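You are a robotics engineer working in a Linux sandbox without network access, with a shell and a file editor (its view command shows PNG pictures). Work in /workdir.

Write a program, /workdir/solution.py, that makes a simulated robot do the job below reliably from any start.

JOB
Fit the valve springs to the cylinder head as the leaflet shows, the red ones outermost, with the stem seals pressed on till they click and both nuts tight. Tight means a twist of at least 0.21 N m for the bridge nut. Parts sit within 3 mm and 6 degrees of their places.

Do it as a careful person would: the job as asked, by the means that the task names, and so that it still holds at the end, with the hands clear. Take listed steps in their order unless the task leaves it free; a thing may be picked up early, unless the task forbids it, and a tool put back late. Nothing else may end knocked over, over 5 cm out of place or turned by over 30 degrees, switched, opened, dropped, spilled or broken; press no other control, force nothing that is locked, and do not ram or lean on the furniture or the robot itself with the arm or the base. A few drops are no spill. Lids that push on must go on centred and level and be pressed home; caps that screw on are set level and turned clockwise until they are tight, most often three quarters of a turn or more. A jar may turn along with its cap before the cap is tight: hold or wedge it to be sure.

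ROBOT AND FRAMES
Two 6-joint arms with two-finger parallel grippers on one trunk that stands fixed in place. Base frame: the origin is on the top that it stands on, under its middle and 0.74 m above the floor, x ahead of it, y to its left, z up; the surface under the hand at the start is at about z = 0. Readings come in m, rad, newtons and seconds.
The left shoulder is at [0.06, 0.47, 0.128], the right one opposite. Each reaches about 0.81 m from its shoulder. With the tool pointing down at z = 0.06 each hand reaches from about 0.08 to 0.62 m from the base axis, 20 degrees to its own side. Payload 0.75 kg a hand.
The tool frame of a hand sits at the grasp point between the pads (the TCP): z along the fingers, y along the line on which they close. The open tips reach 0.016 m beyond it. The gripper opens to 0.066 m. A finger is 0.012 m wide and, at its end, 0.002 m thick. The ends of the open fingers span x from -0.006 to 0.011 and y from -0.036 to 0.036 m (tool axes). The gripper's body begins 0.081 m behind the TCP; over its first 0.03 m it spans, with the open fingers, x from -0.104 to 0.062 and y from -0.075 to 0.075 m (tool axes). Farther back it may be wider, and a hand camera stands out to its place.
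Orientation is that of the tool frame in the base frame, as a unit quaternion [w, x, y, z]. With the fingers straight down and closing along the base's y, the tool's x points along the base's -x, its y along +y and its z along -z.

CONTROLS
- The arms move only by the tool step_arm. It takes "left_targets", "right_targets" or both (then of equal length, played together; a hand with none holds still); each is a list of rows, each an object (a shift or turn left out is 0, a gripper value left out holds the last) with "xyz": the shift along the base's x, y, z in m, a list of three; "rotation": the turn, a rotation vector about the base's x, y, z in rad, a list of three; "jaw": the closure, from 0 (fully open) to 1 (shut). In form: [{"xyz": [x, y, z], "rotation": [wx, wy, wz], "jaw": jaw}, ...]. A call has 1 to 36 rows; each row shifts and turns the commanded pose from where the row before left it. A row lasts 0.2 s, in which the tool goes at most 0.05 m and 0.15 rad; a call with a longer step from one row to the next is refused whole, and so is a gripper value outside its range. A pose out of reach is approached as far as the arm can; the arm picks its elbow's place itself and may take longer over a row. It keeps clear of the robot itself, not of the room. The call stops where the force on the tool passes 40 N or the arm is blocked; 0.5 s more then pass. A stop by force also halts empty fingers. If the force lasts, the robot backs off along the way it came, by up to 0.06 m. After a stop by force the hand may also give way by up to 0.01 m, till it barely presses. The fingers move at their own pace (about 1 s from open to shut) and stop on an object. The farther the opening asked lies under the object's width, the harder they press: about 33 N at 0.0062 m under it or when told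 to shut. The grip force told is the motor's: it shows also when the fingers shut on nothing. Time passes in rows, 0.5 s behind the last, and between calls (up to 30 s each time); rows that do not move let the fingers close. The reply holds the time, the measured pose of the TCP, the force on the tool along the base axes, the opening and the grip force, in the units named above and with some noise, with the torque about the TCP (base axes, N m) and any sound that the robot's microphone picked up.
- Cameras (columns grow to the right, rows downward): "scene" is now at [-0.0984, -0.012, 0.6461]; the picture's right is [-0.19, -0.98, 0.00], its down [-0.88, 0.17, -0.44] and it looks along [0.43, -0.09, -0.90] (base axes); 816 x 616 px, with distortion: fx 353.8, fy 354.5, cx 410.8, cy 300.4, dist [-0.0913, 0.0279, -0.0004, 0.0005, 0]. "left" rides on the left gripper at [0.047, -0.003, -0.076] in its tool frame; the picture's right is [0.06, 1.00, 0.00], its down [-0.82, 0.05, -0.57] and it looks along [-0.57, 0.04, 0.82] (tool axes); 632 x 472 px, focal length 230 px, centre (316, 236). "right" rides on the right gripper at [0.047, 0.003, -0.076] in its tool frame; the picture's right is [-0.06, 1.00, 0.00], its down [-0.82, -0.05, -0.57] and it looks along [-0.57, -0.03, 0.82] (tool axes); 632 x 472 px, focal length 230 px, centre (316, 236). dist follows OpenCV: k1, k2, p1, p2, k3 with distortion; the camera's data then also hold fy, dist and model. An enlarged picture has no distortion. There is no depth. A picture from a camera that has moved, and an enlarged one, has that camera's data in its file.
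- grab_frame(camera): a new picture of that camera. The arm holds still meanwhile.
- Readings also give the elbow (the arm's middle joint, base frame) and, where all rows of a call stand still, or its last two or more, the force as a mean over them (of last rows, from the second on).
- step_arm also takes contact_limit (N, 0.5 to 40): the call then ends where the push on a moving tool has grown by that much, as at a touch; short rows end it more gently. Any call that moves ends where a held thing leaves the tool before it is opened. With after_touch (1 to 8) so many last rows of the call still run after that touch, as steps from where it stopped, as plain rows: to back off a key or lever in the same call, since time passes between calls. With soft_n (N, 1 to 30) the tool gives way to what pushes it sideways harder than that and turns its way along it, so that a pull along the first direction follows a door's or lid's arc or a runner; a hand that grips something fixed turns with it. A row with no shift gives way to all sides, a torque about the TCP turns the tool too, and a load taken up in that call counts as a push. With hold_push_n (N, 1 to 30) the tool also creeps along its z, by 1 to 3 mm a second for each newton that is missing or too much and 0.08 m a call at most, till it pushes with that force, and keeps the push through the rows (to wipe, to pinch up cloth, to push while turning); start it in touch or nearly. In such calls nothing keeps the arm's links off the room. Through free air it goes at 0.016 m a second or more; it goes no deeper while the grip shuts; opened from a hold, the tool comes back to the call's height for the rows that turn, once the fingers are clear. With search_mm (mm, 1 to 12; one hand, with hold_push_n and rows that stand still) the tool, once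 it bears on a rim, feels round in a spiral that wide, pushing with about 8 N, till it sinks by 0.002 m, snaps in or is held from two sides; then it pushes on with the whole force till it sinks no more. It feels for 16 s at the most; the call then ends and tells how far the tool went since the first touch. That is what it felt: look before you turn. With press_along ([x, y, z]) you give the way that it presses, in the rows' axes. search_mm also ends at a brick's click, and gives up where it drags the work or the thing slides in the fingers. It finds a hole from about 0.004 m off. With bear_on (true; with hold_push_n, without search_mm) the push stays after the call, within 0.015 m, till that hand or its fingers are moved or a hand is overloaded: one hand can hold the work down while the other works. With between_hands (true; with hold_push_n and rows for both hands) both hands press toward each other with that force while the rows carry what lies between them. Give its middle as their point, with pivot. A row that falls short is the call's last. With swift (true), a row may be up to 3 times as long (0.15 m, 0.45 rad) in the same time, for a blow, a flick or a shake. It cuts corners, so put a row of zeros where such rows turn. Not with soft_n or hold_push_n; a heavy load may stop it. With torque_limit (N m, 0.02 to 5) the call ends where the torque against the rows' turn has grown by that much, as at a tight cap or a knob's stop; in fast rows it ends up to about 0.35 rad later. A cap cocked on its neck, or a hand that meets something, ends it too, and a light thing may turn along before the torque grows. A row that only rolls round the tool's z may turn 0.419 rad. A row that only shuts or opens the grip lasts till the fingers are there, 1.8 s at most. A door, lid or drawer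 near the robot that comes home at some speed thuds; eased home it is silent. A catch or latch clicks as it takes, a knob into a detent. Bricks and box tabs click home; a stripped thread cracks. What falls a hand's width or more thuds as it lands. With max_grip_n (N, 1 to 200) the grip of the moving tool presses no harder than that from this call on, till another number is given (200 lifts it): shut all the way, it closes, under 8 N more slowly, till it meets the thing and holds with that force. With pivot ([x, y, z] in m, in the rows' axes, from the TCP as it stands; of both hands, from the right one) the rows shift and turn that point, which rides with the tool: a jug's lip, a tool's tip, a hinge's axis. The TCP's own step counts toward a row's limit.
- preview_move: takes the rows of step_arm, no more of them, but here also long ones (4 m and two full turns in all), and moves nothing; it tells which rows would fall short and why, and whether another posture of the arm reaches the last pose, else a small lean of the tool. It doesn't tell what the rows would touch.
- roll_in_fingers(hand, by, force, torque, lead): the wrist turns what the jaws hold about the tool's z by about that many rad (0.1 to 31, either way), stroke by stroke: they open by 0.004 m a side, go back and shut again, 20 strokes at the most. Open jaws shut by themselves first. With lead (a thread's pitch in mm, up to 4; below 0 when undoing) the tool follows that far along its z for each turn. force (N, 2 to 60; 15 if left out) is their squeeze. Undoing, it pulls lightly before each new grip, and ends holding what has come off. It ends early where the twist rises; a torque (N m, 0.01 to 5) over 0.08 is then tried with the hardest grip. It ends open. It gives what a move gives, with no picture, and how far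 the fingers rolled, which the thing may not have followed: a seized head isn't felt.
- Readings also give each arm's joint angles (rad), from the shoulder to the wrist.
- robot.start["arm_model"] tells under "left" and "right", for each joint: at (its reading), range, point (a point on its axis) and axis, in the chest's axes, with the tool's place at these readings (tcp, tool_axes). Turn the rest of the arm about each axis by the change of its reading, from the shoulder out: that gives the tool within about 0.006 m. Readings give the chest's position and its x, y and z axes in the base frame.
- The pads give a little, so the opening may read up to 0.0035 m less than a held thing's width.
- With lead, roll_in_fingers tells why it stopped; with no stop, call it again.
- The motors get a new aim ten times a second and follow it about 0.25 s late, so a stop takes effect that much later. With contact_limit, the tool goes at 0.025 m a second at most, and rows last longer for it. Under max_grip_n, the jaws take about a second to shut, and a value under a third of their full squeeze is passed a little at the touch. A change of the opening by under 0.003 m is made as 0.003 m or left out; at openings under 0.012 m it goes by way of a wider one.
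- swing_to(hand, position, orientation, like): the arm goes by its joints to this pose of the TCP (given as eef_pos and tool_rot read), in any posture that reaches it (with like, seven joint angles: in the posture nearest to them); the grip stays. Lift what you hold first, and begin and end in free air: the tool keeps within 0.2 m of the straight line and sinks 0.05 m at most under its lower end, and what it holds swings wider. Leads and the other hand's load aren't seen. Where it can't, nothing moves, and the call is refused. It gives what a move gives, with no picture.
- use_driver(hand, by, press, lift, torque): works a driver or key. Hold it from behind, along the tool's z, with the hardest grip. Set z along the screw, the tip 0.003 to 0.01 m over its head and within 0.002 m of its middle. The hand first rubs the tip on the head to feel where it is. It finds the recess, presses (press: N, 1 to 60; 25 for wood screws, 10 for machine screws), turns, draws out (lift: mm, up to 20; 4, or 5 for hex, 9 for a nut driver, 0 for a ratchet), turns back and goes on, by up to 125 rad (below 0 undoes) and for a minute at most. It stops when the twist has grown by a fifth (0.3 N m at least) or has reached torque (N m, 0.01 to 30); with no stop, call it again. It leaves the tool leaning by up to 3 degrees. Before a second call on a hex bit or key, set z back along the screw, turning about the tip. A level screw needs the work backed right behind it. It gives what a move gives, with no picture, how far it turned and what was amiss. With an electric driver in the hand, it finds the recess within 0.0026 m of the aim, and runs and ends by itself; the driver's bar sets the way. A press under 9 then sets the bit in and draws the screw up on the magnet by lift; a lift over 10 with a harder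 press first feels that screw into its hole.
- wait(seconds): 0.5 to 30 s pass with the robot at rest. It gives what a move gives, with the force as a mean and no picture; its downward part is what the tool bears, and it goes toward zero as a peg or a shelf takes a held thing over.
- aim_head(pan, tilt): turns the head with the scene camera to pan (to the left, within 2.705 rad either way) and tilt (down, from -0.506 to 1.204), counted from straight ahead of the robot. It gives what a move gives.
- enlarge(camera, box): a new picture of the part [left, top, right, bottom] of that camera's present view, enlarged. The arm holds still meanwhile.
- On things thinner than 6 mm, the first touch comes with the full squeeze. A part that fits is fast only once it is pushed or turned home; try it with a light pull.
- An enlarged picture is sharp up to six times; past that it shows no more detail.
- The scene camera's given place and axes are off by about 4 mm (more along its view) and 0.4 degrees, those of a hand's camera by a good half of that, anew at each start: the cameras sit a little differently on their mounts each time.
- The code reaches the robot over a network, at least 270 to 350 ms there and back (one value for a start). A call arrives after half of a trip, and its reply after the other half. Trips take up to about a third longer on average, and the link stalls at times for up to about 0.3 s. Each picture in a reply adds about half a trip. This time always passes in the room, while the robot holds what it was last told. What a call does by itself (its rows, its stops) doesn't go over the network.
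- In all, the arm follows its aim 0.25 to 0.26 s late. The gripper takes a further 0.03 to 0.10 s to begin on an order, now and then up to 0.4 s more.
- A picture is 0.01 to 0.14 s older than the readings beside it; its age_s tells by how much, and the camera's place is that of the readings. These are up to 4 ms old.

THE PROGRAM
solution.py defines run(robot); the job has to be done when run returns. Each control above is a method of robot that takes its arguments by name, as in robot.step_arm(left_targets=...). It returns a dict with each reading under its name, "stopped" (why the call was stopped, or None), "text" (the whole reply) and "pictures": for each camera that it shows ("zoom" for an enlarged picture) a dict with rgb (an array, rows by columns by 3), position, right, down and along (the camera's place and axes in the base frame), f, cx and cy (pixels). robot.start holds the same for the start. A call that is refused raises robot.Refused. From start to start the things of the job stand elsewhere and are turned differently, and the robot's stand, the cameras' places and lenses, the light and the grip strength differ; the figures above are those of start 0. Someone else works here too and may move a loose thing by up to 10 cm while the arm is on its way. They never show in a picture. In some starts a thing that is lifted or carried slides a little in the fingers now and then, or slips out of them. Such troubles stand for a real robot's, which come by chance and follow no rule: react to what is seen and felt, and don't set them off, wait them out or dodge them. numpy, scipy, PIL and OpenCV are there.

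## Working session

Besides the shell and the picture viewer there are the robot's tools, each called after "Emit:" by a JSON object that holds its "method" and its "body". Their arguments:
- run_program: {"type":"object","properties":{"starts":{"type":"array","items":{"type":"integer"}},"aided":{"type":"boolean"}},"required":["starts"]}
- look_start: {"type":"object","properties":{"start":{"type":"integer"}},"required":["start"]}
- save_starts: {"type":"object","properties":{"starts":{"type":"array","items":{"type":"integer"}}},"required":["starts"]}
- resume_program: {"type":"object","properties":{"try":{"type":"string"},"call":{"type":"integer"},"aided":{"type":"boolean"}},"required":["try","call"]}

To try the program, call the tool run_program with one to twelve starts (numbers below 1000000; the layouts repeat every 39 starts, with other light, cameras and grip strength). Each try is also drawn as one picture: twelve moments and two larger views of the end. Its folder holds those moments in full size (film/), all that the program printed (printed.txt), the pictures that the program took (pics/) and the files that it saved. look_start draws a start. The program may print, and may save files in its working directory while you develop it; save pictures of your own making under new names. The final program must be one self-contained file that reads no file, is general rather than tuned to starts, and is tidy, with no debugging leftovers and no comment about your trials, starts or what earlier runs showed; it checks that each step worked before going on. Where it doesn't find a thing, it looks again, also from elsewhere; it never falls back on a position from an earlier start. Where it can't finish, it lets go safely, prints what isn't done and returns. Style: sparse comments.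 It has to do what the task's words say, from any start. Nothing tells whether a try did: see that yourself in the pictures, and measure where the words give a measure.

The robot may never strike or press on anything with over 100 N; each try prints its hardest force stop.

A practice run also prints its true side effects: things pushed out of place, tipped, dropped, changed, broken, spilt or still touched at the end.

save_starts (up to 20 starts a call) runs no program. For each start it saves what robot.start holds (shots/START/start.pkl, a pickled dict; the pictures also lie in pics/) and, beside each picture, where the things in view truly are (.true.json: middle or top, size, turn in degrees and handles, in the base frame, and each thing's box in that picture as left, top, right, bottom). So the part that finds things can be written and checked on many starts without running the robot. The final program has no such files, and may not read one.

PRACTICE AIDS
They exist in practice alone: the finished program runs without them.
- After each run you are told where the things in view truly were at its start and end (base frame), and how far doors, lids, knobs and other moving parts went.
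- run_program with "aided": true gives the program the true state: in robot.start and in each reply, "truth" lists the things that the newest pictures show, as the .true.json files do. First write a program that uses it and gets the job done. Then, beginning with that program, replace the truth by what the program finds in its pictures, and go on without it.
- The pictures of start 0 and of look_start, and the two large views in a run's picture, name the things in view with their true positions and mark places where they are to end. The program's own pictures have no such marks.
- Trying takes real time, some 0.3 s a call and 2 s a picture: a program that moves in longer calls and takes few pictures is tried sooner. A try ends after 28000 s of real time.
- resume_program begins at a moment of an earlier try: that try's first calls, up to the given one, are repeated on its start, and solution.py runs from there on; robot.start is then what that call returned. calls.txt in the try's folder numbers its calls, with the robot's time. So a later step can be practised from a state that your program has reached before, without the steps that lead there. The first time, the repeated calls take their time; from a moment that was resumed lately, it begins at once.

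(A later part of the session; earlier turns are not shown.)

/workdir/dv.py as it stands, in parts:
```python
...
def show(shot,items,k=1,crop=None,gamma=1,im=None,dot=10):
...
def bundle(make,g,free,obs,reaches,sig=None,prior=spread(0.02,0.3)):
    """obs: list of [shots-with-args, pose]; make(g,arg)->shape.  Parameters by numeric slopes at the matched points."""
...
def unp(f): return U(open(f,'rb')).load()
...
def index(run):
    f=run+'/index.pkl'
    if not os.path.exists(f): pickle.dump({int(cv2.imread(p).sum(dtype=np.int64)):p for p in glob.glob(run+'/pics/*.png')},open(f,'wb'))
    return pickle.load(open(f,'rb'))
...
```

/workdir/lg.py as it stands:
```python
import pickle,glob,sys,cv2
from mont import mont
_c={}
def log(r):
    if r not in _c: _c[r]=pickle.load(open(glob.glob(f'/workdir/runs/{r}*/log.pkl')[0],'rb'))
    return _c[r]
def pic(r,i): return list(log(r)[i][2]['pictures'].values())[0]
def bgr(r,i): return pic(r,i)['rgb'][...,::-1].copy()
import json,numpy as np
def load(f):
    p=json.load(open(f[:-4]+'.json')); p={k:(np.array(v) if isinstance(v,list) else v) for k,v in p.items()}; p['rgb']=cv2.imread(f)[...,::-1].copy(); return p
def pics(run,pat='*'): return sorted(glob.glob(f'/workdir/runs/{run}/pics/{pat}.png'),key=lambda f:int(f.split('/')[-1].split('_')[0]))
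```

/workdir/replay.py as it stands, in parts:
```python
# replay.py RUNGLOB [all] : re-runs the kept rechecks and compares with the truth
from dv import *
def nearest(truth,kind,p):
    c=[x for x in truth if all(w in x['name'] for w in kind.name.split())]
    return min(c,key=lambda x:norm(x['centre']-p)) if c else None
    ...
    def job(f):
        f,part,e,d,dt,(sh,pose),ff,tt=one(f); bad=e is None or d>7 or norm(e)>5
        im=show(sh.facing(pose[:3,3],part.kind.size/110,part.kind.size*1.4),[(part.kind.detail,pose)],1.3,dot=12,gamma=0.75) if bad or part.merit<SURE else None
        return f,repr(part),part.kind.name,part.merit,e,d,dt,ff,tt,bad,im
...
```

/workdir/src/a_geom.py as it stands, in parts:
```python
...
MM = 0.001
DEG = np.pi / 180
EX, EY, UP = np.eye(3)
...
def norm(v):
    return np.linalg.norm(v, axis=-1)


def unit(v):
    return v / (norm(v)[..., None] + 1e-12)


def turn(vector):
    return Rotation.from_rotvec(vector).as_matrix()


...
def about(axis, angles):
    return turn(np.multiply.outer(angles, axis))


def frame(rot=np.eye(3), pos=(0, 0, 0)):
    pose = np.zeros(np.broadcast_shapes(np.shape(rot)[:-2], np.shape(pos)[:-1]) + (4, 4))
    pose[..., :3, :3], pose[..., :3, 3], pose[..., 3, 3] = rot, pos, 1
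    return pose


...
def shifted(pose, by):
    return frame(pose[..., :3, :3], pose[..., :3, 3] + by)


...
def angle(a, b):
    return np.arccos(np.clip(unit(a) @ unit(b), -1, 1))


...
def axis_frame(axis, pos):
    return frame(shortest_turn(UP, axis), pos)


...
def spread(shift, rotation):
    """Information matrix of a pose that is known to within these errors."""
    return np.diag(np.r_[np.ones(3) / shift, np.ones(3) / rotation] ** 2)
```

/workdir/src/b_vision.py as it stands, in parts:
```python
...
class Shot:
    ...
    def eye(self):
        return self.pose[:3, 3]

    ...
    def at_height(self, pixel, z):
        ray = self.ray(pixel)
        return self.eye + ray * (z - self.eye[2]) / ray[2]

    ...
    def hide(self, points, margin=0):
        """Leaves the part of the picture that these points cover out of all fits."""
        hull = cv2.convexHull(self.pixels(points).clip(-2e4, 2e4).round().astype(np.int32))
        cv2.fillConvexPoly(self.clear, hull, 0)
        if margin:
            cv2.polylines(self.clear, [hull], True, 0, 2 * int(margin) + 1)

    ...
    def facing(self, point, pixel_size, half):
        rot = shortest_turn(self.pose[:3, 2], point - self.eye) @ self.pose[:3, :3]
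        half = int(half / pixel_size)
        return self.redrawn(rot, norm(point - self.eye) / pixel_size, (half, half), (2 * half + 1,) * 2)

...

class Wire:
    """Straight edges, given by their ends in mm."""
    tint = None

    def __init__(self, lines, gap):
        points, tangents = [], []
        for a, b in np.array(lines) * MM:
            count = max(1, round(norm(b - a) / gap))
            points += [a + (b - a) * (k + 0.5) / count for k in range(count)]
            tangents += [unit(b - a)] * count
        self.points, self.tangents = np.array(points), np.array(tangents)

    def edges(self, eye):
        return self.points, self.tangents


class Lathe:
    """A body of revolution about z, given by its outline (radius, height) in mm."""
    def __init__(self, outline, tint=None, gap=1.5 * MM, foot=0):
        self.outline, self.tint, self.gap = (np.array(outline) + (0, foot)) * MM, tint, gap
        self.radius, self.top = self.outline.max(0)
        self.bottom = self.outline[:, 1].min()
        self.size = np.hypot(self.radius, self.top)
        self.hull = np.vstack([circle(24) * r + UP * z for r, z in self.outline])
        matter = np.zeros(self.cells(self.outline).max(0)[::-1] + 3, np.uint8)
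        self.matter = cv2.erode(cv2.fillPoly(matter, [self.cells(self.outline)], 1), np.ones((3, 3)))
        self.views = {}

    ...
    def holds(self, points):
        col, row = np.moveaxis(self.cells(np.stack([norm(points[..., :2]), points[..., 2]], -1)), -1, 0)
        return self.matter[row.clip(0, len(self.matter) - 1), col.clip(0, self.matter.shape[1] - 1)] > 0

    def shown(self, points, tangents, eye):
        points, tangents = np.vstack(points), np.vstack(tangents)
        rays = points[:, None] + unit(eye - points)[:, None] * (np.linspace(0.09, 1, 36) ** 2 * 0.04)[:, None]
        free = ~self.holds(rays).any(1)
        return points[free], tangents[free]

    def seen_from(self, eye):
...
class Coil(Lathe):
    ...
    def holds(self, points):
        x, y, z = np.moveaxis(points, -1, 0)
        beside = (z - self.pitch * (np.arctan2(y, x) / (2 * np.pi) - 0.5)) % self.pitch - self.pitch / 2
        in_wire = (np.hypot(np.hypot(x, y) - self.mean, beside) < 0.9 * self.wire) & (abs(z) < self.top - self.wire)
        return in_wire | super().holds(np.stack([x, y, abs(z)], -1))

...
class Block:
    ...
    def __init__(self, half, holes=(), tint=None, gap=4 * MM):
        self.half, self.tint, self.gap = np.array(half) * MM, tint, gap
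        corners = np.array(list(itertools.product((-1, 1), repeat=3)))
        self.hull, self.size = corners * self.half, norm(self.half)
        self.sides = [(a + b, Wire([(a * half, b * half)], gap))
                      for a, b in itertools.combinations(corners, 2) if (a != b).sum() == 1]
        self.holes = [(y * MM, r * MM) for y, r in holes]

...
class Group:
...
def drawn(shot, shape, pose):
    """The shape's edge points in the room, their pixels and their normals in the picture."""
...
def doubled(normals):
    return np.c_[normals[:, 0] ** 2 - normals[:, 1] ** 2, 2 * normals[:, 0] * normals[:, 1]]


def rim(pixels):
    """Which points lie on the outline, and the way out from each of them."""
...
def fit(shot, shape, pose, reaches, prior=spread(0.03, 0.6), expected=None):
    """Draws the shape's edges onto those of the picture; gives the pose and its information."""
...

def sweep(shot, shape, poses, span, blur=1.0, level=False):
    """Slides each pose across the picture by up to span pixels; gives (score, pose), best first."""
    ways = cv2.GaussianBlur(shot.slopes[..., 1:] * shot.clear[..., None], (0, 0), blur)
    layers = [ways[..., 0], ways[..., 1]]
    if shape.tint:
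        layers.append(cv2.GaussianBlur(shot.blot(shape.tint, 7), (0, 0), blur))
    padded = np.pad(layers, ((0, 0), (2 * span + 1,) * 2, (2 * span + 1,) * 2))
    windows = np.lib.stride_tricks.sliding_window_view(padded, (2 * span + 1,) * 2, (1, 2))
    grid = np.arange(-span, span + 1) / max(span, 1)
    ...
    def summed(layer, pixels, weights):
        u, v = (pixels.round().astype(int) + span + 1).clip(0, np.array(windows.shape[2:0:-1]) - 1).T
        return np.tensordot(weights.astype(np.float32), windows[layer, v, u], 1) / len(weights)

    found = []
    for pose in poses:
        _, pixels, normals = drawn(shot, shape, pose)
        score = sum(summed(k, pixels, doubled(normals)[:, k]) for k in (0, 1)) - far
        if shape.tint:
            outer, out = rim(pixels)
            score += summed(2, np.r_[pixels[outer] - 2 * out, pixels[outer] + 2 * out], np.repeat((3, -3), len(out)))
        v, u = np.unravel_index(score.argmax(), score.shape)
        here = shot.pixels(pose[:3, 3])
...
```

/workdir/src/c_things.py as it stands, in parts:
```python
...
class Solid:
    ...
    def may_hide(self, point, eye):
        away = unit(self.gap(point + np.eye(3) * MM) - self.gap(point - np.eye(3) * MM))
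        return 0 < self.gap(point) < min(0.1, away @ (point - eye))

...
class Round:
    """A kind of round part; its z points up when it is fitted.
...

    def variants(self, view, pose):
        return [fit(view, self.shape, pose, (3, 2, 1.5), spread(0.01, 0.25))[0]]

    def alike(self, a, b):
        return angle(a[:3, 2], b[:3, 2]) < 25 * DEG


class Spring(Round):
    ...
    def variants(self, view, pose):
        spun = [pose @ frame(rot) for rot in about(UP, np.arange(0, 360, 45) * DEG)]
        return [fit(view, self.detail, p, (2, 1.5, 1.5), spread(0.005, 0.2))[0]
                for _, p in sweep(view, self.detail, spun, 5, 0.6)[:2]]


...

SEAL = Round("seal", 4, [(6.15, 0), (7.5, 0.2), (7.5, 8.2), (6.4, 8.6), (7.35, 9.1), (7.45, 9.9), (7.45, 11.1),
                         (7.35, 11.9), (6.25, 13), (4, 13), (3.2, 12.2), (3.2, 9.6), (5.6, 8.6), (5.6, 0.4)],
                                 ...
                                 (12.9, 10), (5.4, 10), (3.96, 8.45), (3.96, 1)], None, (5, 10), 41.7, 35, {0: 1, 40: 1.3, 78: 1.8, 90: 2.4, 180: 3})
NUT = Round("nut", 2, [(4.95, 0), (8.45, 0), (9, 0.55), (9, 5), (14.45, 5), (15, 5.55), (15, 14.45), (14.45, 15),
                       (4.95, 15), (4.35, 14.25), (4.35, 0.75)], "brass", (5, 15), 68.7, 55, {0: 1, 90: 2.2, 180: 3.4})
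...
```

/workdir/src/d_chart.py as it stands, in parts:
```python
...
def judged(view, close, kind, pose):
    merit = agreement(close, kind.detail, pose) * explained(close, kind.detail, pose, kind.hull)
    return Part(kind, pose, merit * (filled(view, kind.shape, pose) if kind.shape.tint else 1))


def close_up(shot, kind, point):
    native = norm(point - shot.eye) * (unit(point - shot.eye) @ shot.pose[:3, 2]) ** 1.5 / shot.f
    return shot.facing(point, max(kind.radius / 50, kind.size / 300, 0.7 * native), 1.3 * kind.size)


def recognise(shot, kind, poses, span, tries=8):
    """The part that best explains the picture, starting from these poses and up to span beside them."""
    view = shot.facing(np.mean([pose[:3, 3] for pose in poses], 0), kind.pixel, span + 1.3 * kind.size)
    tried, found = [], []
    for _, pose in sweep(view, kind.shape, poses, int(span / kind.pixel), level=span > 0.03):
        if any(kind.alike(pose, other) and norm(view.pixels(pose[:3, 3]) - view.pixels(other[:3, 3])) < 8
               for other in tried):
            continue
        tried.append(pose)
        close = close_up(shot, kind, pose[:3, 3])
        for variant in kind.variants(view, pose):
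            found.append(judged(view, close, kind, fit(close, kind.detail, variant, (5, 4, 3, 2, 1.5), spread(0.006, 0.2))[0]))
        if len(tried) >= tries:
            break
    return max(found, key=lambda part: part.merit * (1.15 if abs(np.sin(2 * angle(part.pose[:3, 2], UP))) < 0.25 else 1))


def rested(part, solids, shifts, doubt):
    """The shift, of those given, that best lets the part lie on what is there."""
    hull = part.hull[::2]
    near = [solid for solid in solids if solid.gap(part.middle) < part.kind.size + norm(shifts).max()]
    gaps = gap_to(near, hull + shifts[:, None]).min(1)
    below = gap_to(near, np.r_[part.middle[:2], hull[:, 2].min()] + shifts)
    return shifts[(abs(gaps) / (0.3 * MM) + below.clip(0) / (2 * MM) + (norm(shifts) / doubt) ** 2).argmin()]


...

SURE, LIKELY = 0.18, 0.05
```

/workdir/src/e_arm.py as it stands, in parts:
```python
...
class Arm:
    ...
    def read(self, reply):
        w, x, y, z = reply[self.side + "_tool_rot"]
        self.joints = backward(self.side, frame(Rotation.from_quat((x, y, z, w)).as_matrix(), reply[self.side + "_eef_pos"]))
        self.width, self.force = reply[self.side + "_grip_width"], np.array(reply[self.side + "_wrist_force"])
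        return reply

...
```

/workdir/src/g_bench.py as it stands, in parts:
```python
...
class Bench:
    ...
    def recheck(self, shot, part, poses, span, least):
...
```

View /workdir/tmp/m.png

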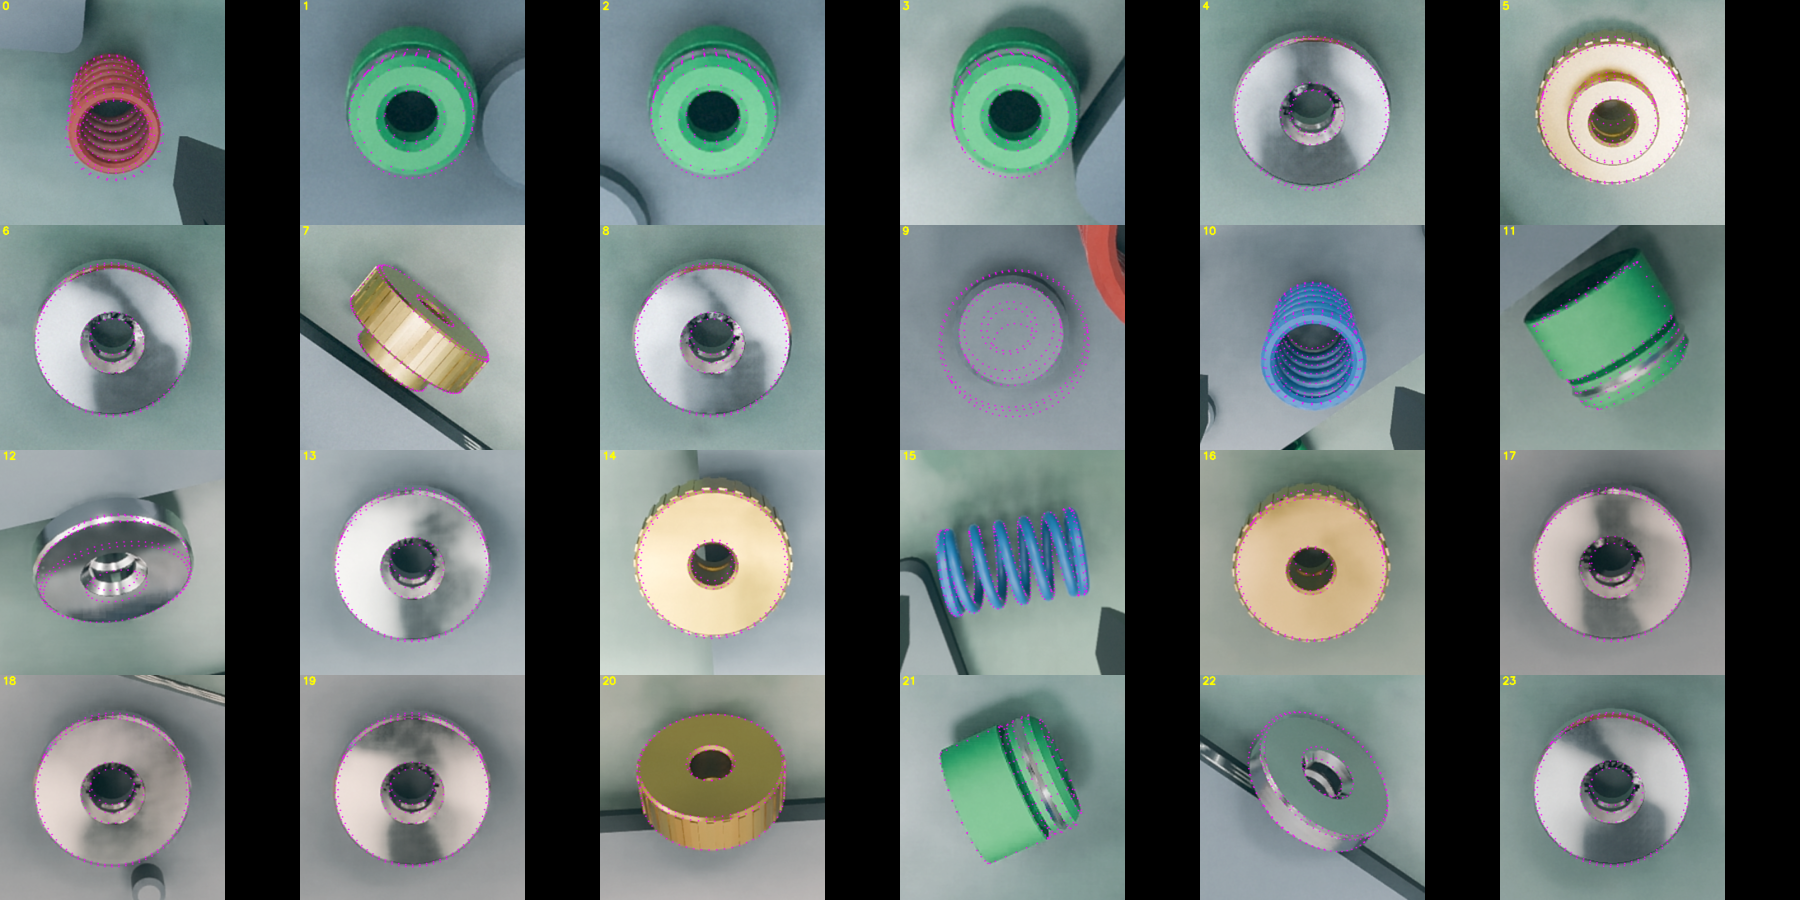

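```bash
cd /workdir && cp -r src old/src_013 && python3 - <<'EOF'
p='src/b_vision.py'; s=open(p).read()
s=s.replace('''        free = ~self.holds(rays).any(1)
        return points[free], tangents[free]
''','''        free = ~self.holds(rays).any(1)
        return distinct(points[free], tangents[free], eye, self.gap)
''')
s=s.replace('''class Wire:''','''def distinct(points, tangents, eye, gap):
    """Thins edges out where several of them fall together for this eye."""
    rays = unit(points - eye)
    across = unit(np.cross(rays, tangents))
    off, along = (norm(eye) * ways @ rays.T for ways in (across, np.cross(across, rays)))
    crowd = (np.exp(-(off / (TOGETHER * MM)) ** 2) * (1 - abs(along) / gap).clip(0)).sum(1)
    kept = np.arange(len(points)) * 0.618 % 1 < 1.2 / crowd
    return points[kept], tangents[kept]


TOGETHER, COST = 0.3, 0.25


class Wire:''')
s=s.replace('''        return np.tensordot(weights.astype(np.float32), windows[layer, v, u], 1) / len(weights)

    found = []
    for pose in poses:
        _, pixels, normals = drawn(shot, shape, pose)
        score = sum(summed(k, pixels, doubled(normals)[:, k]) for k in (0, 1)) - far
        if shape.tint:
            outer, out = rim(pixels)
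            score += summed(2, np.r_[pixels[outer] - 2 * out, pixels[outer] + 2 * out], np.repeat((3, -3), len(out)))
''','''        return np.tensordot(weights.astype(np.float32), windows[layer, v, u], 1)

    drawings = [drawn(shot, shape, pose)[1:] for pose in poses]
    usual, found = np.mean([len(pixels) for pixels, _ in drawings]), []
    for pose, (pixels, normals) in zip(poses, drawings):
        score = (sum(summed(k, pixels, doubled(normals)[:, k]) for k in (0, 1)) - COST * len(pixels)) / usual - far
        if shape.tint:
            outer, out = rim(pixels)
            score += summed(2, np.r_[pixels[outer] - 2 * out, pixels[outer] + 2 * out], np.repeat((1.5, -1.5), len(out))) / len(out)
''')
s=s.replace('''def sweep(shot, shape, poses, span, blur=1.0, level=False):''','''def nearby(eye, pose, tilts, depths):
    """The pose tilted by these degrees about its x and y, and moved by these mm away from the eye."""
    rots = turn([(a * DEG, b * DEG, 0) for a in tilts for b in tilts])
    return np.concatenate([shifted(pose @ frame(rots), unit(pose[:3, 3] - eye) * depth * MM) for depth in depths])


def sweep(shot, shape, poses, span, blur=1.0, level=False):''')
open(p,'w').write(s)
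p='src/c_things.py'; s=open(p).read()
s=s.replace('''    def variants(self, view, pose):
        return [fit(view, self.shape, pose, (3, 2, 1.5), spread(0.01, 0.25))[0]]

    def alike(self, a, b):
        return angle(a[:3, 2], b[:3, 2]) < 25 * DEG
''','''    def variants(self, view, close, pose):
        pose = sweep(view, self.shape, nearby(view.eye, pose, (-7, 0, 7), (-12, -6, 0, 6, 12)), 3, 0.6)[0][1]
        return [sweep(close, self.shape, nearby(view.eye, pose, (-6, -3, 0, 3, 6), (-3, 0, 3)), 4, 0.7)[0][1]]

    def alike(self, a, b):
        return angle(a[:3, 2], b[:3, 2]) < 20 * DEG
''')
s=s.replace('''    def variants(self, view, pose):
        spun = [pose @ frame(rot) for rot in about(UP, np.arange(0, 360, 45) * DEG)]
        return [fit(view, self.detail, p, (2, 1.5, 1.5), spread(0.005, 0.2))[0]
                for _, p in sweep(view, self.detail, spun, 5, 0.6)[:2]]
''','''    def variants(self, view, close, pose):
        pose = sweep(view, self.shape, nearby(view.eye, pose, (-7, 0, 7), (-12, -6, 0, 6, 12)), 3, 0.6)[0][1]
        found = []
        for _, pose in sweep(view, self.detail, pose @ frame(about(UP, np.arange(0, 360, 45) * DEG)), 5, 0.6)[:2]:
            pose = fit(view, self.detail, pose, (2, 1.5, 1.5), spread(0.005, 0.2))[0]
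            turns = np.arange(-1.25, 1.3, 0.25)
            screwed = pose @ frame(about(UP, turns * 2 * np.pi), np.outer(turns, UP * self.detail.pitch))
            found.append(sweep(close, self.detail, screwed, 3, 0.7)[0][1])
        return found
''')
s=s.replace("    def variants(self, view, pose):\n        turns =","    def variants(self, view, close, pose):\n        turns =")
open(p,'w').write(s)
p='src/d_chart.py'; s=open(p).read()
s=s.replace('''kind.variants(view, pose):''','kind.variants(view, close, pose):').replace("fit(close, kind.detail, variant, (5, 4, 3, 2, 1.5), spread(0.006, 0.2))","fit(close, kind.detail, variant, REACHES, spread(0.006, 0.2))")
s+="REACHES = (2, 2, 1.5, 1.5)\n"
open(p,'w').write(s)
p='replay.py'; s=open(p).read()
s=s.replace("d>7 or norm(e)>5","d>4 or abs(e[2])>2.5 or norm(e)>16")
open(p,'w').write(s)
EOF
time ./py replay.py 013
```

```text
0 013/10/0032_010 seal 0.36 [225.2 466.1 10.7] t176 true t 180 err [ 1.2 -0.9  3.7] f1094 BAD
1 013/10/0050_038 seal 0.32 [170.4 237.4 3.2] t5 true t 0 err [-0.6 -2.6 -3.8] f1004 BAD
2 013/10/0063_057 retainer 0.41 [256.4 -268.3 16.9] t6 true t 0 err [-3.6 -1.3 -2.1] f907 BAD
3 013/13/0044_046 retainer 0.15 [376.0 246.9 -2.7] t160 true t 31 err [ 25.  466.9 -10.7] f876 BAD
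4 013/13/0050_060 seal 0.15 [415.5 159.5 4.1] t82 true t 90 err [ 3.5  0.5 -2.9] f972 BAD
5 013/13/0066_085 retainer 0.41 [353.2 -347.3 15.6] t6 true t 0 err [ 4.2  0.7 -3.4] f948 BAD
6 013/2/0050_042 seal 0.29 [377.3 125.8 3.9] t4 true t 0 err [ 1.3 -0.2 -3.1] f1012 BAD
7 013/2/0063_061 retainer 0.36 [362.7 -325.6 15.2] t7 true t 0 err [ 5.7  3.4 -3.8] f906 BAD
8 013/2/0066_066 retainer 0.42 [306.5 -356.0 15.6] t6 true t 0 err [ 5.5  4.  -3.4] f882 BAD
9 013/2/0069_073 retainer 0.42 [377.8 -387.6 16.6] t6 true t 0 err [ 5.8  3.4 -2.4] f917 BAD
10 013/30/0044_037 seal 0.16 [195.9 231.0 10.6] t90 true t 90 err [-1.1  1.   3.6] f1007 BAD
11 013/30/0053_049 seal 0.48 [269.3 104.5 10.0] t179 true t 180 err [0.3 1.5 3. ] f1035 BAD
12 013/30/0057_054 retainer 0.12 [235.7 -305.4 8.7] t46 true t 65 err [ 7.7  1.6 -3.3] f833 BAD
13 013/30/0066_071 retainer 0.42 [331.7 -379.2 15.0] t7 true t 0 err [11.7  2.8 -4. ] f902 BAD
14 013/31/0038_027 seal 0.43 [333.1 285.7 17.1] t6 true t 0 err [ 1.1 -3.3 -3.9] f1004 BAD
15 013/31/0041_034 seal 0.31 [285.6 275.6 16.7] t6 true t 0 err [ 1.6 -2.4 -4.3] f977 BAD
16 013/31/0057_062 retainer 0.12 [323.5 -217.9 10.5] t120 true t 32 err [-0.5  3.1  2.5] f870 BAD
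17 013/31/0069_088 retainer 0.45 [249.9 -460.0 3.0] t7 true t 0 err [-0.1  0.  -2. ] f913 BAD
18 013/31/0072_095 nut 0.40 [300.3 -467.6 19.1] t7 true t 0 err [ 0.3 -0.6 -2.9] f836 BAD
19 013/4/0041_023 seal 0.49 [269.7 345.0 10.5] t179 true t 180 err [-0.3  3.   3.5] f984 BAD
20 013/4/0050_048 retainer 0.13 [393.3 261.5 -3.9] t174 true t 60 err [-59.7 391.5 -14.9] f875 BAD
21 013/4/0072_091 retainer 0.45 [294.3 -361.5 16.4] t6 true t 0 err [ 4.3  2.5 -2.6] f917 BAD
red spring 12 merit min 0.26 med 0.33 err [ 0.9 -0.  -0.4] [1.  1.6 0.7] tilt 0.3 max 0.5 2.1s
seal 15 merit min 0.39 med 0.46 err [ 1.1  0.1 -0.5] [1.6 1.5 0.4] tilt 2.0 max 2.3 0.7s
blue spring 12 merit min 0.20 med 0.37 err [ 1.6 -0.7 -0.4] [1.5 1.7 0.8] tilt 0.4 max 2.3 2.1s
retainer 12 merit min 0.34 med 0.40 err [ 1.4 -0.2  0.1] [4.3 2.4 1. ] tilt 0.7 max 2.6 0.5s
nut 11 merit min 0.22 med 0.41 err [ 3.4  0.9 -0.7] [5.2 1.8 1. ] tilt 1.0 max 3.6 0.7s
real	0m45.784s
user	1m28.738s
sys	0m0.247s
```

```bash
cd /workdir && cat > tmp/t6.py <<'EOF'
from dv import *
from replay import nearest
def truefit(f):
    shot,truth,part,poses,span,solids=kept(glob.glob(f'runs/{f}*recheck.pkl')[0]); k=part.kind
    seen=recognise(shot,k,poses,span,6); tt=nearest(truth,k,seen.middle); pose=seen.pose
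    if tt['tilt'] in (0,180):
        z=(0 if tt['centre'][2]<0.012 else 0.014)+k.top; px=shot.pixels(seen.middle); pose=frame(about(EX,tt['tilt']*DEG),shot.at_height(px,z))
        close=close_up(shot,k,pose[:3,3]); pose=sweep(close,k.shape,[pose],8,0.7)[0][1]
        pose,_=fit(close,k.shape,pose,(2,2,1.5),np.diag(1/np.array([.01,.01,.0003,.002,.002,1])**2))
    return shot,k,pose
if __name__=='__main__':
  ims=[]
  for f in sys.argv[1:]:
    shot,k,pose=truefit(f); v=shot.facing(pose[:3,3],k.size/250,k.size*1.0); ims.append(show(v,[(k.detail,pose)],1.2,dot=16,gamma=0.7))
  cv2.imwrite('tmp/m.png',np.vstack([np.hstack([cv2.resize(i,(600,600)) for i in ims[j:j+3]]) for j in range(0,len(ims),3)]))
EOF
./py tmp/t6.py 013_start2/keep/0066_066 013_start30/keep/0066_071 013_start31/keep/0072_095 013_start31/keep/0038_027 013_start4/keep/0041_023 013_start30/keep/0044_037
```

```text
(no output)
```

View /workdir/tmp/m.png

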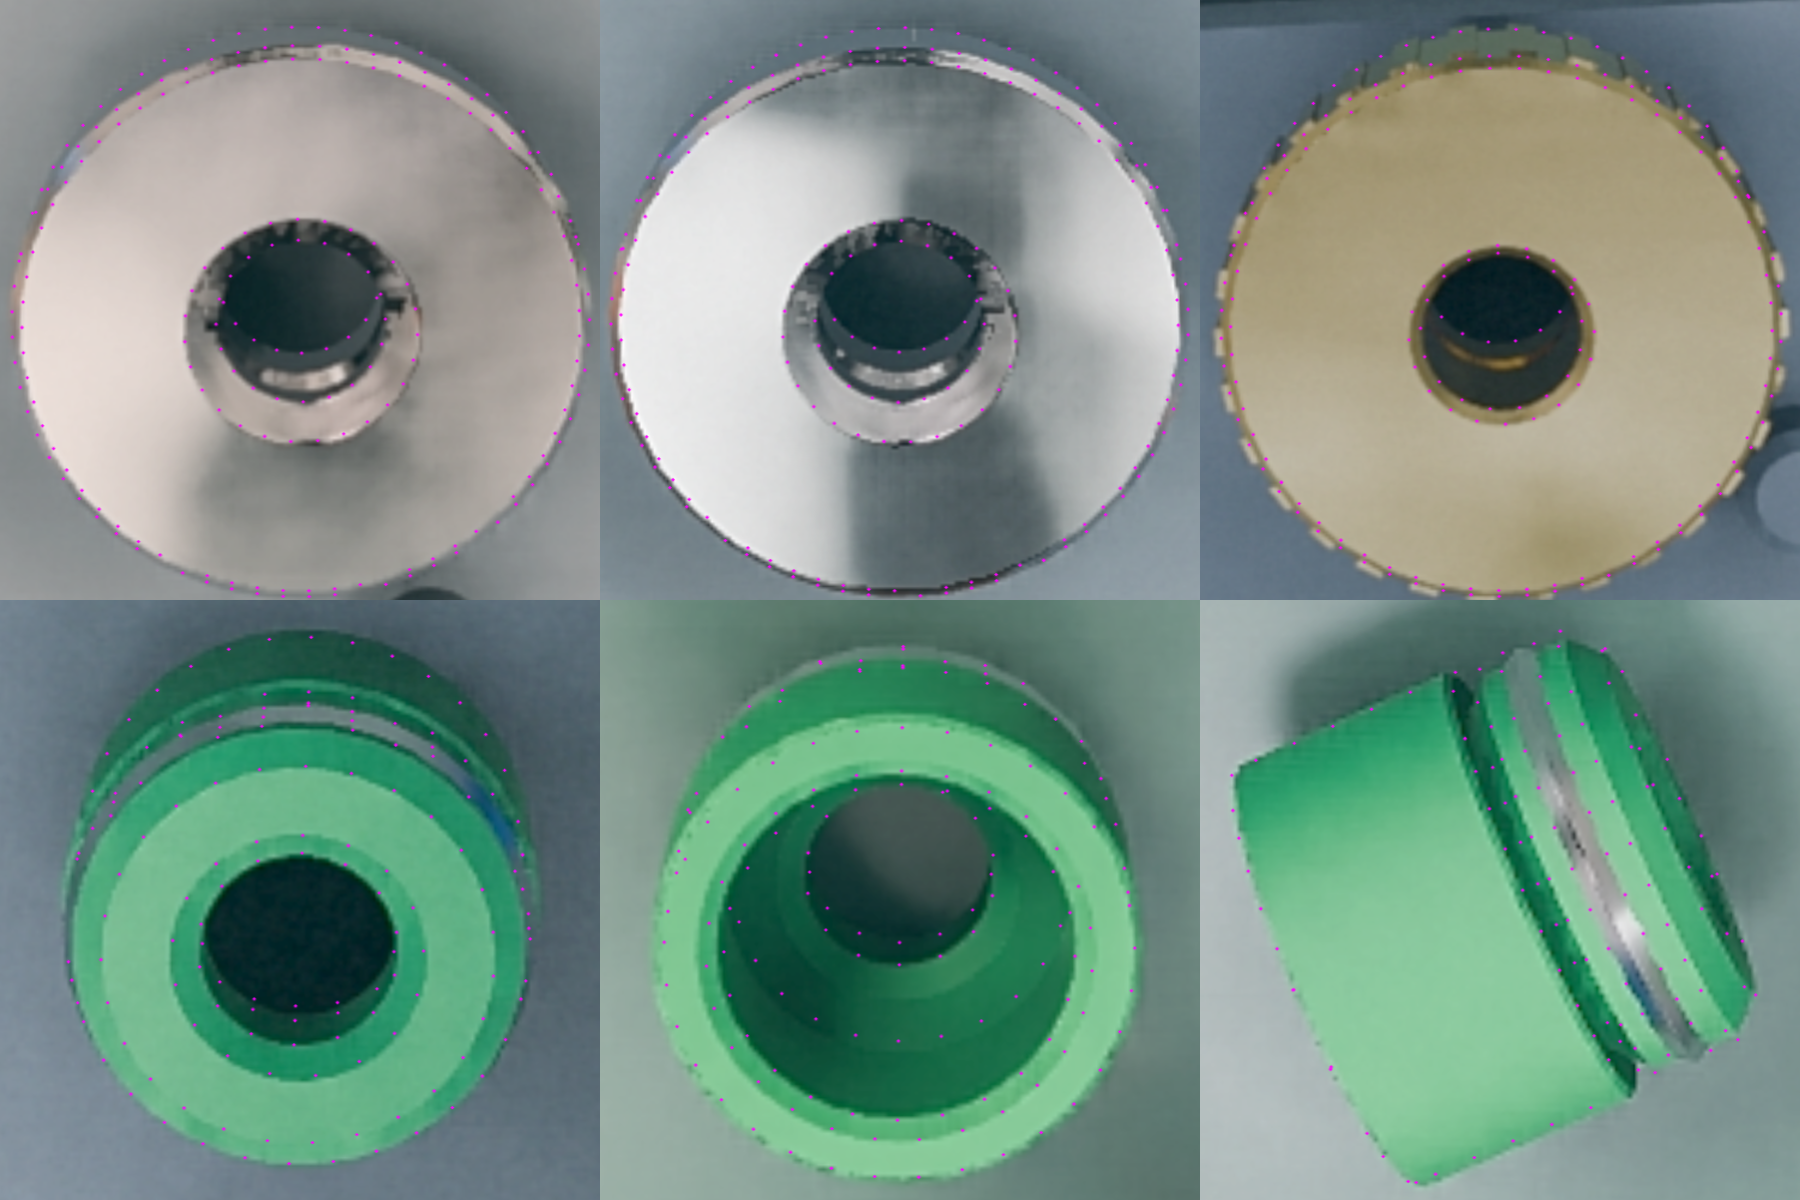

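```bash
cd /workdir && cat > tmp/t7.py <<'EOF'
from dv import *
from replay import nearest
def collect(name):
    obs=[]
    for f in sorted(glob.glob('runs/013*/keep/*recheck.pkl')):
        r=unp(f)
        if r[1]<260 or r[6][0].kind.name!=name: continue
        shot,truth,part,poses,span,solids=kept(f); k=part.kind
        for so in solids:
            if so.may_hide(part.middle,shot.eye): shot.hide(so.corners,5)
        seen=recognise(shot,k,poses,span,4); tt=nearest(truth,k,seen.middle); pose=seen.pose
        if norm(seen.middle-tt['centre'])>0.02: continue
        z=(0 if tt['centre'][2]<0.0135+(0.003 if tt['tilt']==90 else 0) else 0.014); px=shot.pixels(seen.middle)
        if tt['tilt'] in (0,180): pose=frame(about(EX,tt['tilt']*DEG),shot.at_height(px,z+k.top))
        elif tt['tilt']==90: a=pose[:3,2]*(1,1,0); pose=axis_frame(unit(a),shot.at_height(px,z+k.radius))
        else: continue
        close=close_up(shot,k,pose[:3,3]); pose=sweep(close,k.shape,[pose],10,0.7,True)[0][1]
        obs.append([[(shot.facing(pose[:3,3],k.radius/70,k.size*1.2),0)],pose])
    return obs
prior=np.diag(1/np.array([.01,.01,.0003,.004,.004,1])**2)
def seal(g): return [(g['b1'],0),(g['R']-g['c'],0),(g['R'],g['c']),(g['R'],g['h']-g['c']),(g['R']-g['c'],g['h']),(g['L']-g['d'],g['h']),(g['L'],g['h']+g['d']),(g['L'],g['g0']),(g['G'],(g['g0']+g['g1'])/2),(g['L'],g['g1']),(g['L'],13-g['d']),(g['L']-g['d'],13),(g['r']+g['e'],13),(g['r'],13-g['e']),(g['r'],g['h']+g['e']),(g['r']+g['e'],g['h']),(g['b'],g['h']),(g['b'],g['b1']-g['b'])]
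def ret(g): return [(g['r']+g['f'],0),(g['B']-g['f'],0),(g['B'],g['f']),(g['B'],5),(g['R']-g['c'],5),(g['R'],5+g['c']),(g['R'],10-g['c']),(g['R']-g['c'],10),(g['t'],10),(g['r'],10-g['e']),(g['r'],g['f'])]
def nut(g): return [(g['r']+g['e'],0),(g['B']-g['e'],0),(g['B'],g['e']),(g['B'],5),(g['R']-g['c'],5),(g['R'],5+g['d']),(g['R'],15-g['d']),(g['R']-g['c'],15),(g['r']+g['e'],15),(g['r'],15-g['e']),(g['r'],g['e'])]
for name,mk,g,H in (('seal',seal,dict(b1=6.2,b=5.65,R=7.6,c=0.3,h=8.5,L=7.1,d=0.87,g0=10,g1=11.1,G=7.5,r=3.2,e=0.87),13),('retainer',ret,dict(r=3.96,f=1,B=8.95,R=13.4,c=0.5,t=5.4,e=1.5),10),('nut',nut,dict(r=4.35,e=0.6,B=9,R=15,c=0.55,d=0.55),15)):
    obs=collect(name); print(name,len(obs))
    import dv; dv.TOGETHER=0.001
    g=bundle(lambda g,a:Lathe(mk(g),None,1*MM,-H/2),g,list(g),obs,(3,2.5,2,2,1.5,1.5),None,prior); dv.TOGETHER=0.3
    print([tuple(np.round(p,2).tolist()) for p in mk(g)])
EOF
./py tmp/t7.py
```

```text
seal 24
med 0.33 {'b1': 6.28, 'b': 5.7, 'R': 7.6, 'c': 0.04, 'h': 8.04, 'L': 7.23, 'd': 1.0, 'g0': 9.8, 'g1': 10.98, 'G': 7.63, 'r': 3.13, 'e': 0.93}
[(6.28, 0.0), (7.55, 0.0), (7.6, 0.04), (7.6, 8.0), (7.55, 8.04), (6.23, 8.04), (7.23, 9.04), (7.23, 9.8), (7.63, 10.39), (7.23, 10.98), (7.23, 12.0), (6.23, 13.0), (4.06, 13.0), (3.13, 12.07), (3.13, 8.97), (4.06, 8.04), (5.7, 8.04), (5.7, 0.57)]
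retainer 17
med 0.38 {'r': 3.9, 'f': 1.01, 'B': 9.01, 'R': 13.4, 'c': 0.54, 't': 5.43, 'e': 1.4}
[(4.91, 0.0), (8.0, 0.0), (9.01, 1.01), (9.01, 5.0), (12.86, 5.0), (13.4, 5.54), (13.4, 9.46), (12.86, 10.0), (5.43, 10.0), (3.9, 8.6), (3.9, 1.01)]
nut 8
med 0.43 {'r': 4.33, 'e': 0.58, 'B': 9.03, 'R': 14.58, 'c': 0.13, 'd': 0.2}
[(4.91, 0.0), (8.45, 0.0), (9.03, 0.58), (9.03, 5.0), (14.46, 5.0), (14.58, 5.2), (14.58, 14.8), (14.46, 15.0), (4.91, 15.0), (4.33, 14.42), (4.33, 0.58)]
```

```bash
cd /workdir && python3 - <<'EOF'
p='src/c_things.py'; s=open(p).read()
a=s.index('SEAL = Round('); b=s.index('NUT = Round(')
s=s[:a]+'''SEAL = Round("seal", 4, [(6.28, 0), (7.6, 0), (7.6, 8), (6.2, 8), (7.2, 9), (7.2, 9.8), (7.6, 10.4), (7.2, 11), (7.2, 12),
                         (6.2, 13), (4.1, 13), (3.15, 12.05), (3.15, 8.95), (4.1, 8), (5.7, 8), (5.7, 0.57)],
             "green", (0, 12), 41.7, 4, {0: 1, 90: 1.4, 180: 2.6})
RETAINER = Round("retainer", 4, [(4.9, 0), (8, 0), (9, 1), (9, 5), (12.86, 5), (13.4, 5.54), (13.4, 9.46), (12.86, 10),
                                 (5.43, 10), (3.9, 8.6), (3.9, 1)],
                 None, (5, 10), 41.7, 35, {0: 1, 40: 1.3, 78: 1.8, 90: 2.4, 180: 3})
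'''+s[b:]
open(p,'w').write(s)
p='src/d_chart.py'; s=open(p).read()
s=s.replace("max(kind.radius / 50, kind.size / 300, 0.7 * native)","max(kind.detail.grain, 0.7 * native)")
open(p,'w').write(s)
p='src/b_vision.py'; s=open(p).read()
s=s.replace('''        self.size = np.hypot(self.radius, self.top)
''','''        self.size = np.hypot(self.radius, self.top)
        self.grain = self.size / 100
''')
s=s.replace('''        self.hull, self.size = corners * self.half, norm(self.half)
''','''        self.hull, self.size = corners * self.half, norm(self.half)
        self.grain = self.size / 300
''')
open(p,'w').write(s)
EOF
time ./py replay.py 013
```

```text
0 013/10/0038_020 seal 0.16 [263.9 400.5 17.7] t5 true t 0 err [ 1.9 -2.5 -3.3] f1054 BAD
1 013/10/0044_028 seal 0.17 [265.7 283.4 16.4] t6 true t 0 err [ 0.7 -3.6 -4.6] f1008 BAD
2 013/10/0050_038 seal 0.17 [170.8 237.1 1.8] t6 true t 0 err [-0.2 -2.9 -5.2] f1004 BAD
3 013/13/0044_046 retainer 0.10 [376.3 245.7 -4.6] t167 true t 31 err [ 25.3 465.7 -12.6] f876 BAD
4 013/13/0050_060 seal 0.06 [417.4 157.8 -4.2] t84 true t 90 err [  5.4  -1.2 -11.2] f972 BAD
5 013/13/0056_073 seal 0.15 [290.8 124.0 15.6] t6 true t 0 err [ 2.8  0.  -5.4] f976 BAD
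6 013/2/0060_052 nut 0.27 [486.6 -292.2 9.0] t4 true t 0 err [3.6 3.8 1. ] f836 BAD
7 013/30/0044_037 seal 0.17 [196.4 230.5 8.4] t90 true t 90 err [-0.6  0.5  1.4] f1007 
8 013/30/0057_054 retainer 0.07 [230.1 -306.5 16.3] t31 true t 65 err [2.1 0.5 4.3] f833 BAD
9 013/31/0038_027 seal 0.33 [332.9 286.1 18.2] t6 true t 0 err [ 0.9 -2.9 -2.8] f1004 BAD
10 013/31/0041_034 seal 0.18 [285.9 275.4 16.0] t7 true t 0 err [ 1.9 -2.6 -5. ] f977 BAD
11 013/31/0057_062 retainer 0.07 [324.6 -216.8 5.4] t89 true t 32 err [ 0.6  4.2 -2.6] f870 BAD
12 013/4/0050_048 retainer 0.10 [393.6 261.6 -3.9] t166 true t 60 err [-59.4 391.6 -14.9] f875 BAD
13 013/4/0075_096 nut 0.28 [252.5 -382.7 7.8] t4 true t 0 err [ 3.5  2.3 -0.2] f864 BAD
seal 17 merit min 0.17 med 0.45 err [1.  0.5 0.4] [1.5 1.1 0.5] tilt 1.1 max 3.0 0.8s
red spring 12 merit min 0.24 med 0.34 err [ 0.9 -0.1 -0.5] [1.  1.5 0.8] tilt 0.3 max 0.7 2.1s
blue spring 12 merit min 0.19 med 0.35 err [ 1.6 -0.7 -0.5] [1.4 1.7 0.9] tilt 0.5 max 2.5 2.1s
retainer 20 merit min 0.33 med 0.42 err [1.7 0.4 1. ] [4.3 2.3 0.6] tilt 0.6 max 1.7 0.6s
nut 10 merit min 0.19 med 0.38 err [2.7 0.3 0.1] [5.7 1.6 0.7] tilt 0.3 max 0.7 0.7s
real	0m47.099s
user	1m32.094s
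sys	0m0.236s
```

```bash
cd /workdir && python3 - <<'EOF'
p='src/d_chart.py'; s=open(p).read()
a=s.index('def recognise('); b=s.index('def rested(')
s=s[:a]+'''def recognise(shot, kind, poses, span, tries=8):
    """The part that best explains the picture, starting from these poses and up to span beside them."""
    view = shot.facing(np.mean([pose[:3, 3] for pose in poses], 0), kind.pixel, span + 1.3 * kind.size)
    tried, found = [], []

    def refined(pose):
        close = close_up(shot, kind, pose[:3, 3])
        return [judged(view, close, kind, fit(close, kind.detail, variant, (2.5, 2, 1.5, 1.5), spread(0.006, 0.2))[0])
                for variant in kind.variants(view, close, pose)]

    def rank(part):
        return part.merit * (1.15 if abs(np.sin(2 * angle(part.pose[:3, 2], UP))) < 0.15 else 1)

    for _, pose in sweep(view, kind.shape, poses, int(span / kind.pixel), level=span > 0.03):
        if len(tried) >= tries or any(part.merit > CERTAIN for part in found):
            break
        if not any(kind.alike(pose, other) and norm(view.pixels(pose[:3, 3]) - view.pixels(other[:3, 3])) < 8 for other in tried):
            tried.append(pose)
            found += refined(pose)
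    best = max(found, key=rank)
    return best if best.merit > CERTAIN else max([best] + refined(best.pose), key=rank)


'''+s[b:]
s=s.replace("SURE, LIKELY = 0.18, 0.05\nREACHES = (2, 2, 1.5, 1.5)\n","CERTAIN, SURE, LIKELY = 0.38, 0.18, 0.05\n")
open(p,'w').write(s)
p='src/c_things.py'; s=open(p).read()
s=s.replace('''        pose = sweep(view, self.shape, nearby(view.eye, pose, (-7, 0, 7), (-12, -6, 0, 6, 12)), 3, 0.6)[0][1]
        return [sweep(close, self.shape, nearby(view.eye, pose, (-6, -3, 0, 3, 6), (-3, 0, 3)), 4, 0.7)[0][1]]
''','''        pose = sweep(view, self.shape, nearby(view.eye, pose, (-7, 0, 7), (-12, -6, 0, 6, 12)), 3, 0.6)[0][1]
        return [sweep(close, self.shape, nearby(view.eye, pose, (-8, -4, 0, 4, 8), (-6, -3, 0, 3, 6)), 9, 1.0)[0][1]]
''')
open(p,'w').write(s)
EOF
time ./py replay.py 013
```

```text
0 013/13/0044_046 retainer 0.09 [376.0 246.7 -3.4] t161 true t 31 err [ 25.  466.7 -11.4] f876 BAD
1 013/13/0050_060 seal 0.11 [416.8 157.5 -0.5] t82 true t 90 err [ 4.8 -1.5 -7.5] f972 BAD
2 013/30/0044_037 seal 0.17 [196.6 230.4 8.4] t90 true t 90 err [-0.4  0.4  1.4] f1007 
3 013/30/0057_054 retainer 0.10 [235.2 -306.1 12.5] t52 true t 65 err [7.2 0.9 0.5] f833 BAD
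4 013/31/0038_027 seal 0.32 [333.3 286.0 18.4] t7 true t 0 err [ 1.3 -3.  -2.6] f1004 BAD
5 013/31/0047_046 seal 0.22 [321.6 192.4 14.6] t14 true t 0 err [ 3.6 -3.6 -6.4] f969 BAD
6 013/4/0050_048 retainer 0.10 [393.7 261.5 -4.4] t168 true t 60 err [-59.3 391.5 -15.4] f875 BAD
7 013/4/0075_096 nut 0.28 [253.3 -382.5 7.0] t8 true t 0 err [ 4.3  2.5 -1. ] f864 BAD
seal 21 merit min 0.17 med 0.45 err [0.8 0.2 0.3] [1.5 1.5 0.6] tilt 0.8 max 3.1 0.6s
red spring 12 merit min 0.25 med 0.34 err [ 0.9 -0.1 -0.4] [1.1 1.5 0.8] tilt 0.3 max 0.6 1.7s
blue spring 12 merit min 0.22 med 0.36 err [ 1.6 -0.6 -0.4] [1.4 1.7 0.8] tilt 0.2 max 0.5 2.1s
retainer 21 merit min 0.32 med 0.42 err [1.6 0.3 1. ] [4.2 2.3 0.6] tilt 0.5 max 0.7 0.5s
nut 11 merit min 0.21 med 0.38 err [2.7 0.5 0.2] [5.5 1.8 0.8] tilt 0.8 max 3.8 0.8s
real	0m44.439s
user	1m24.804s
sys	0m0.226s
```

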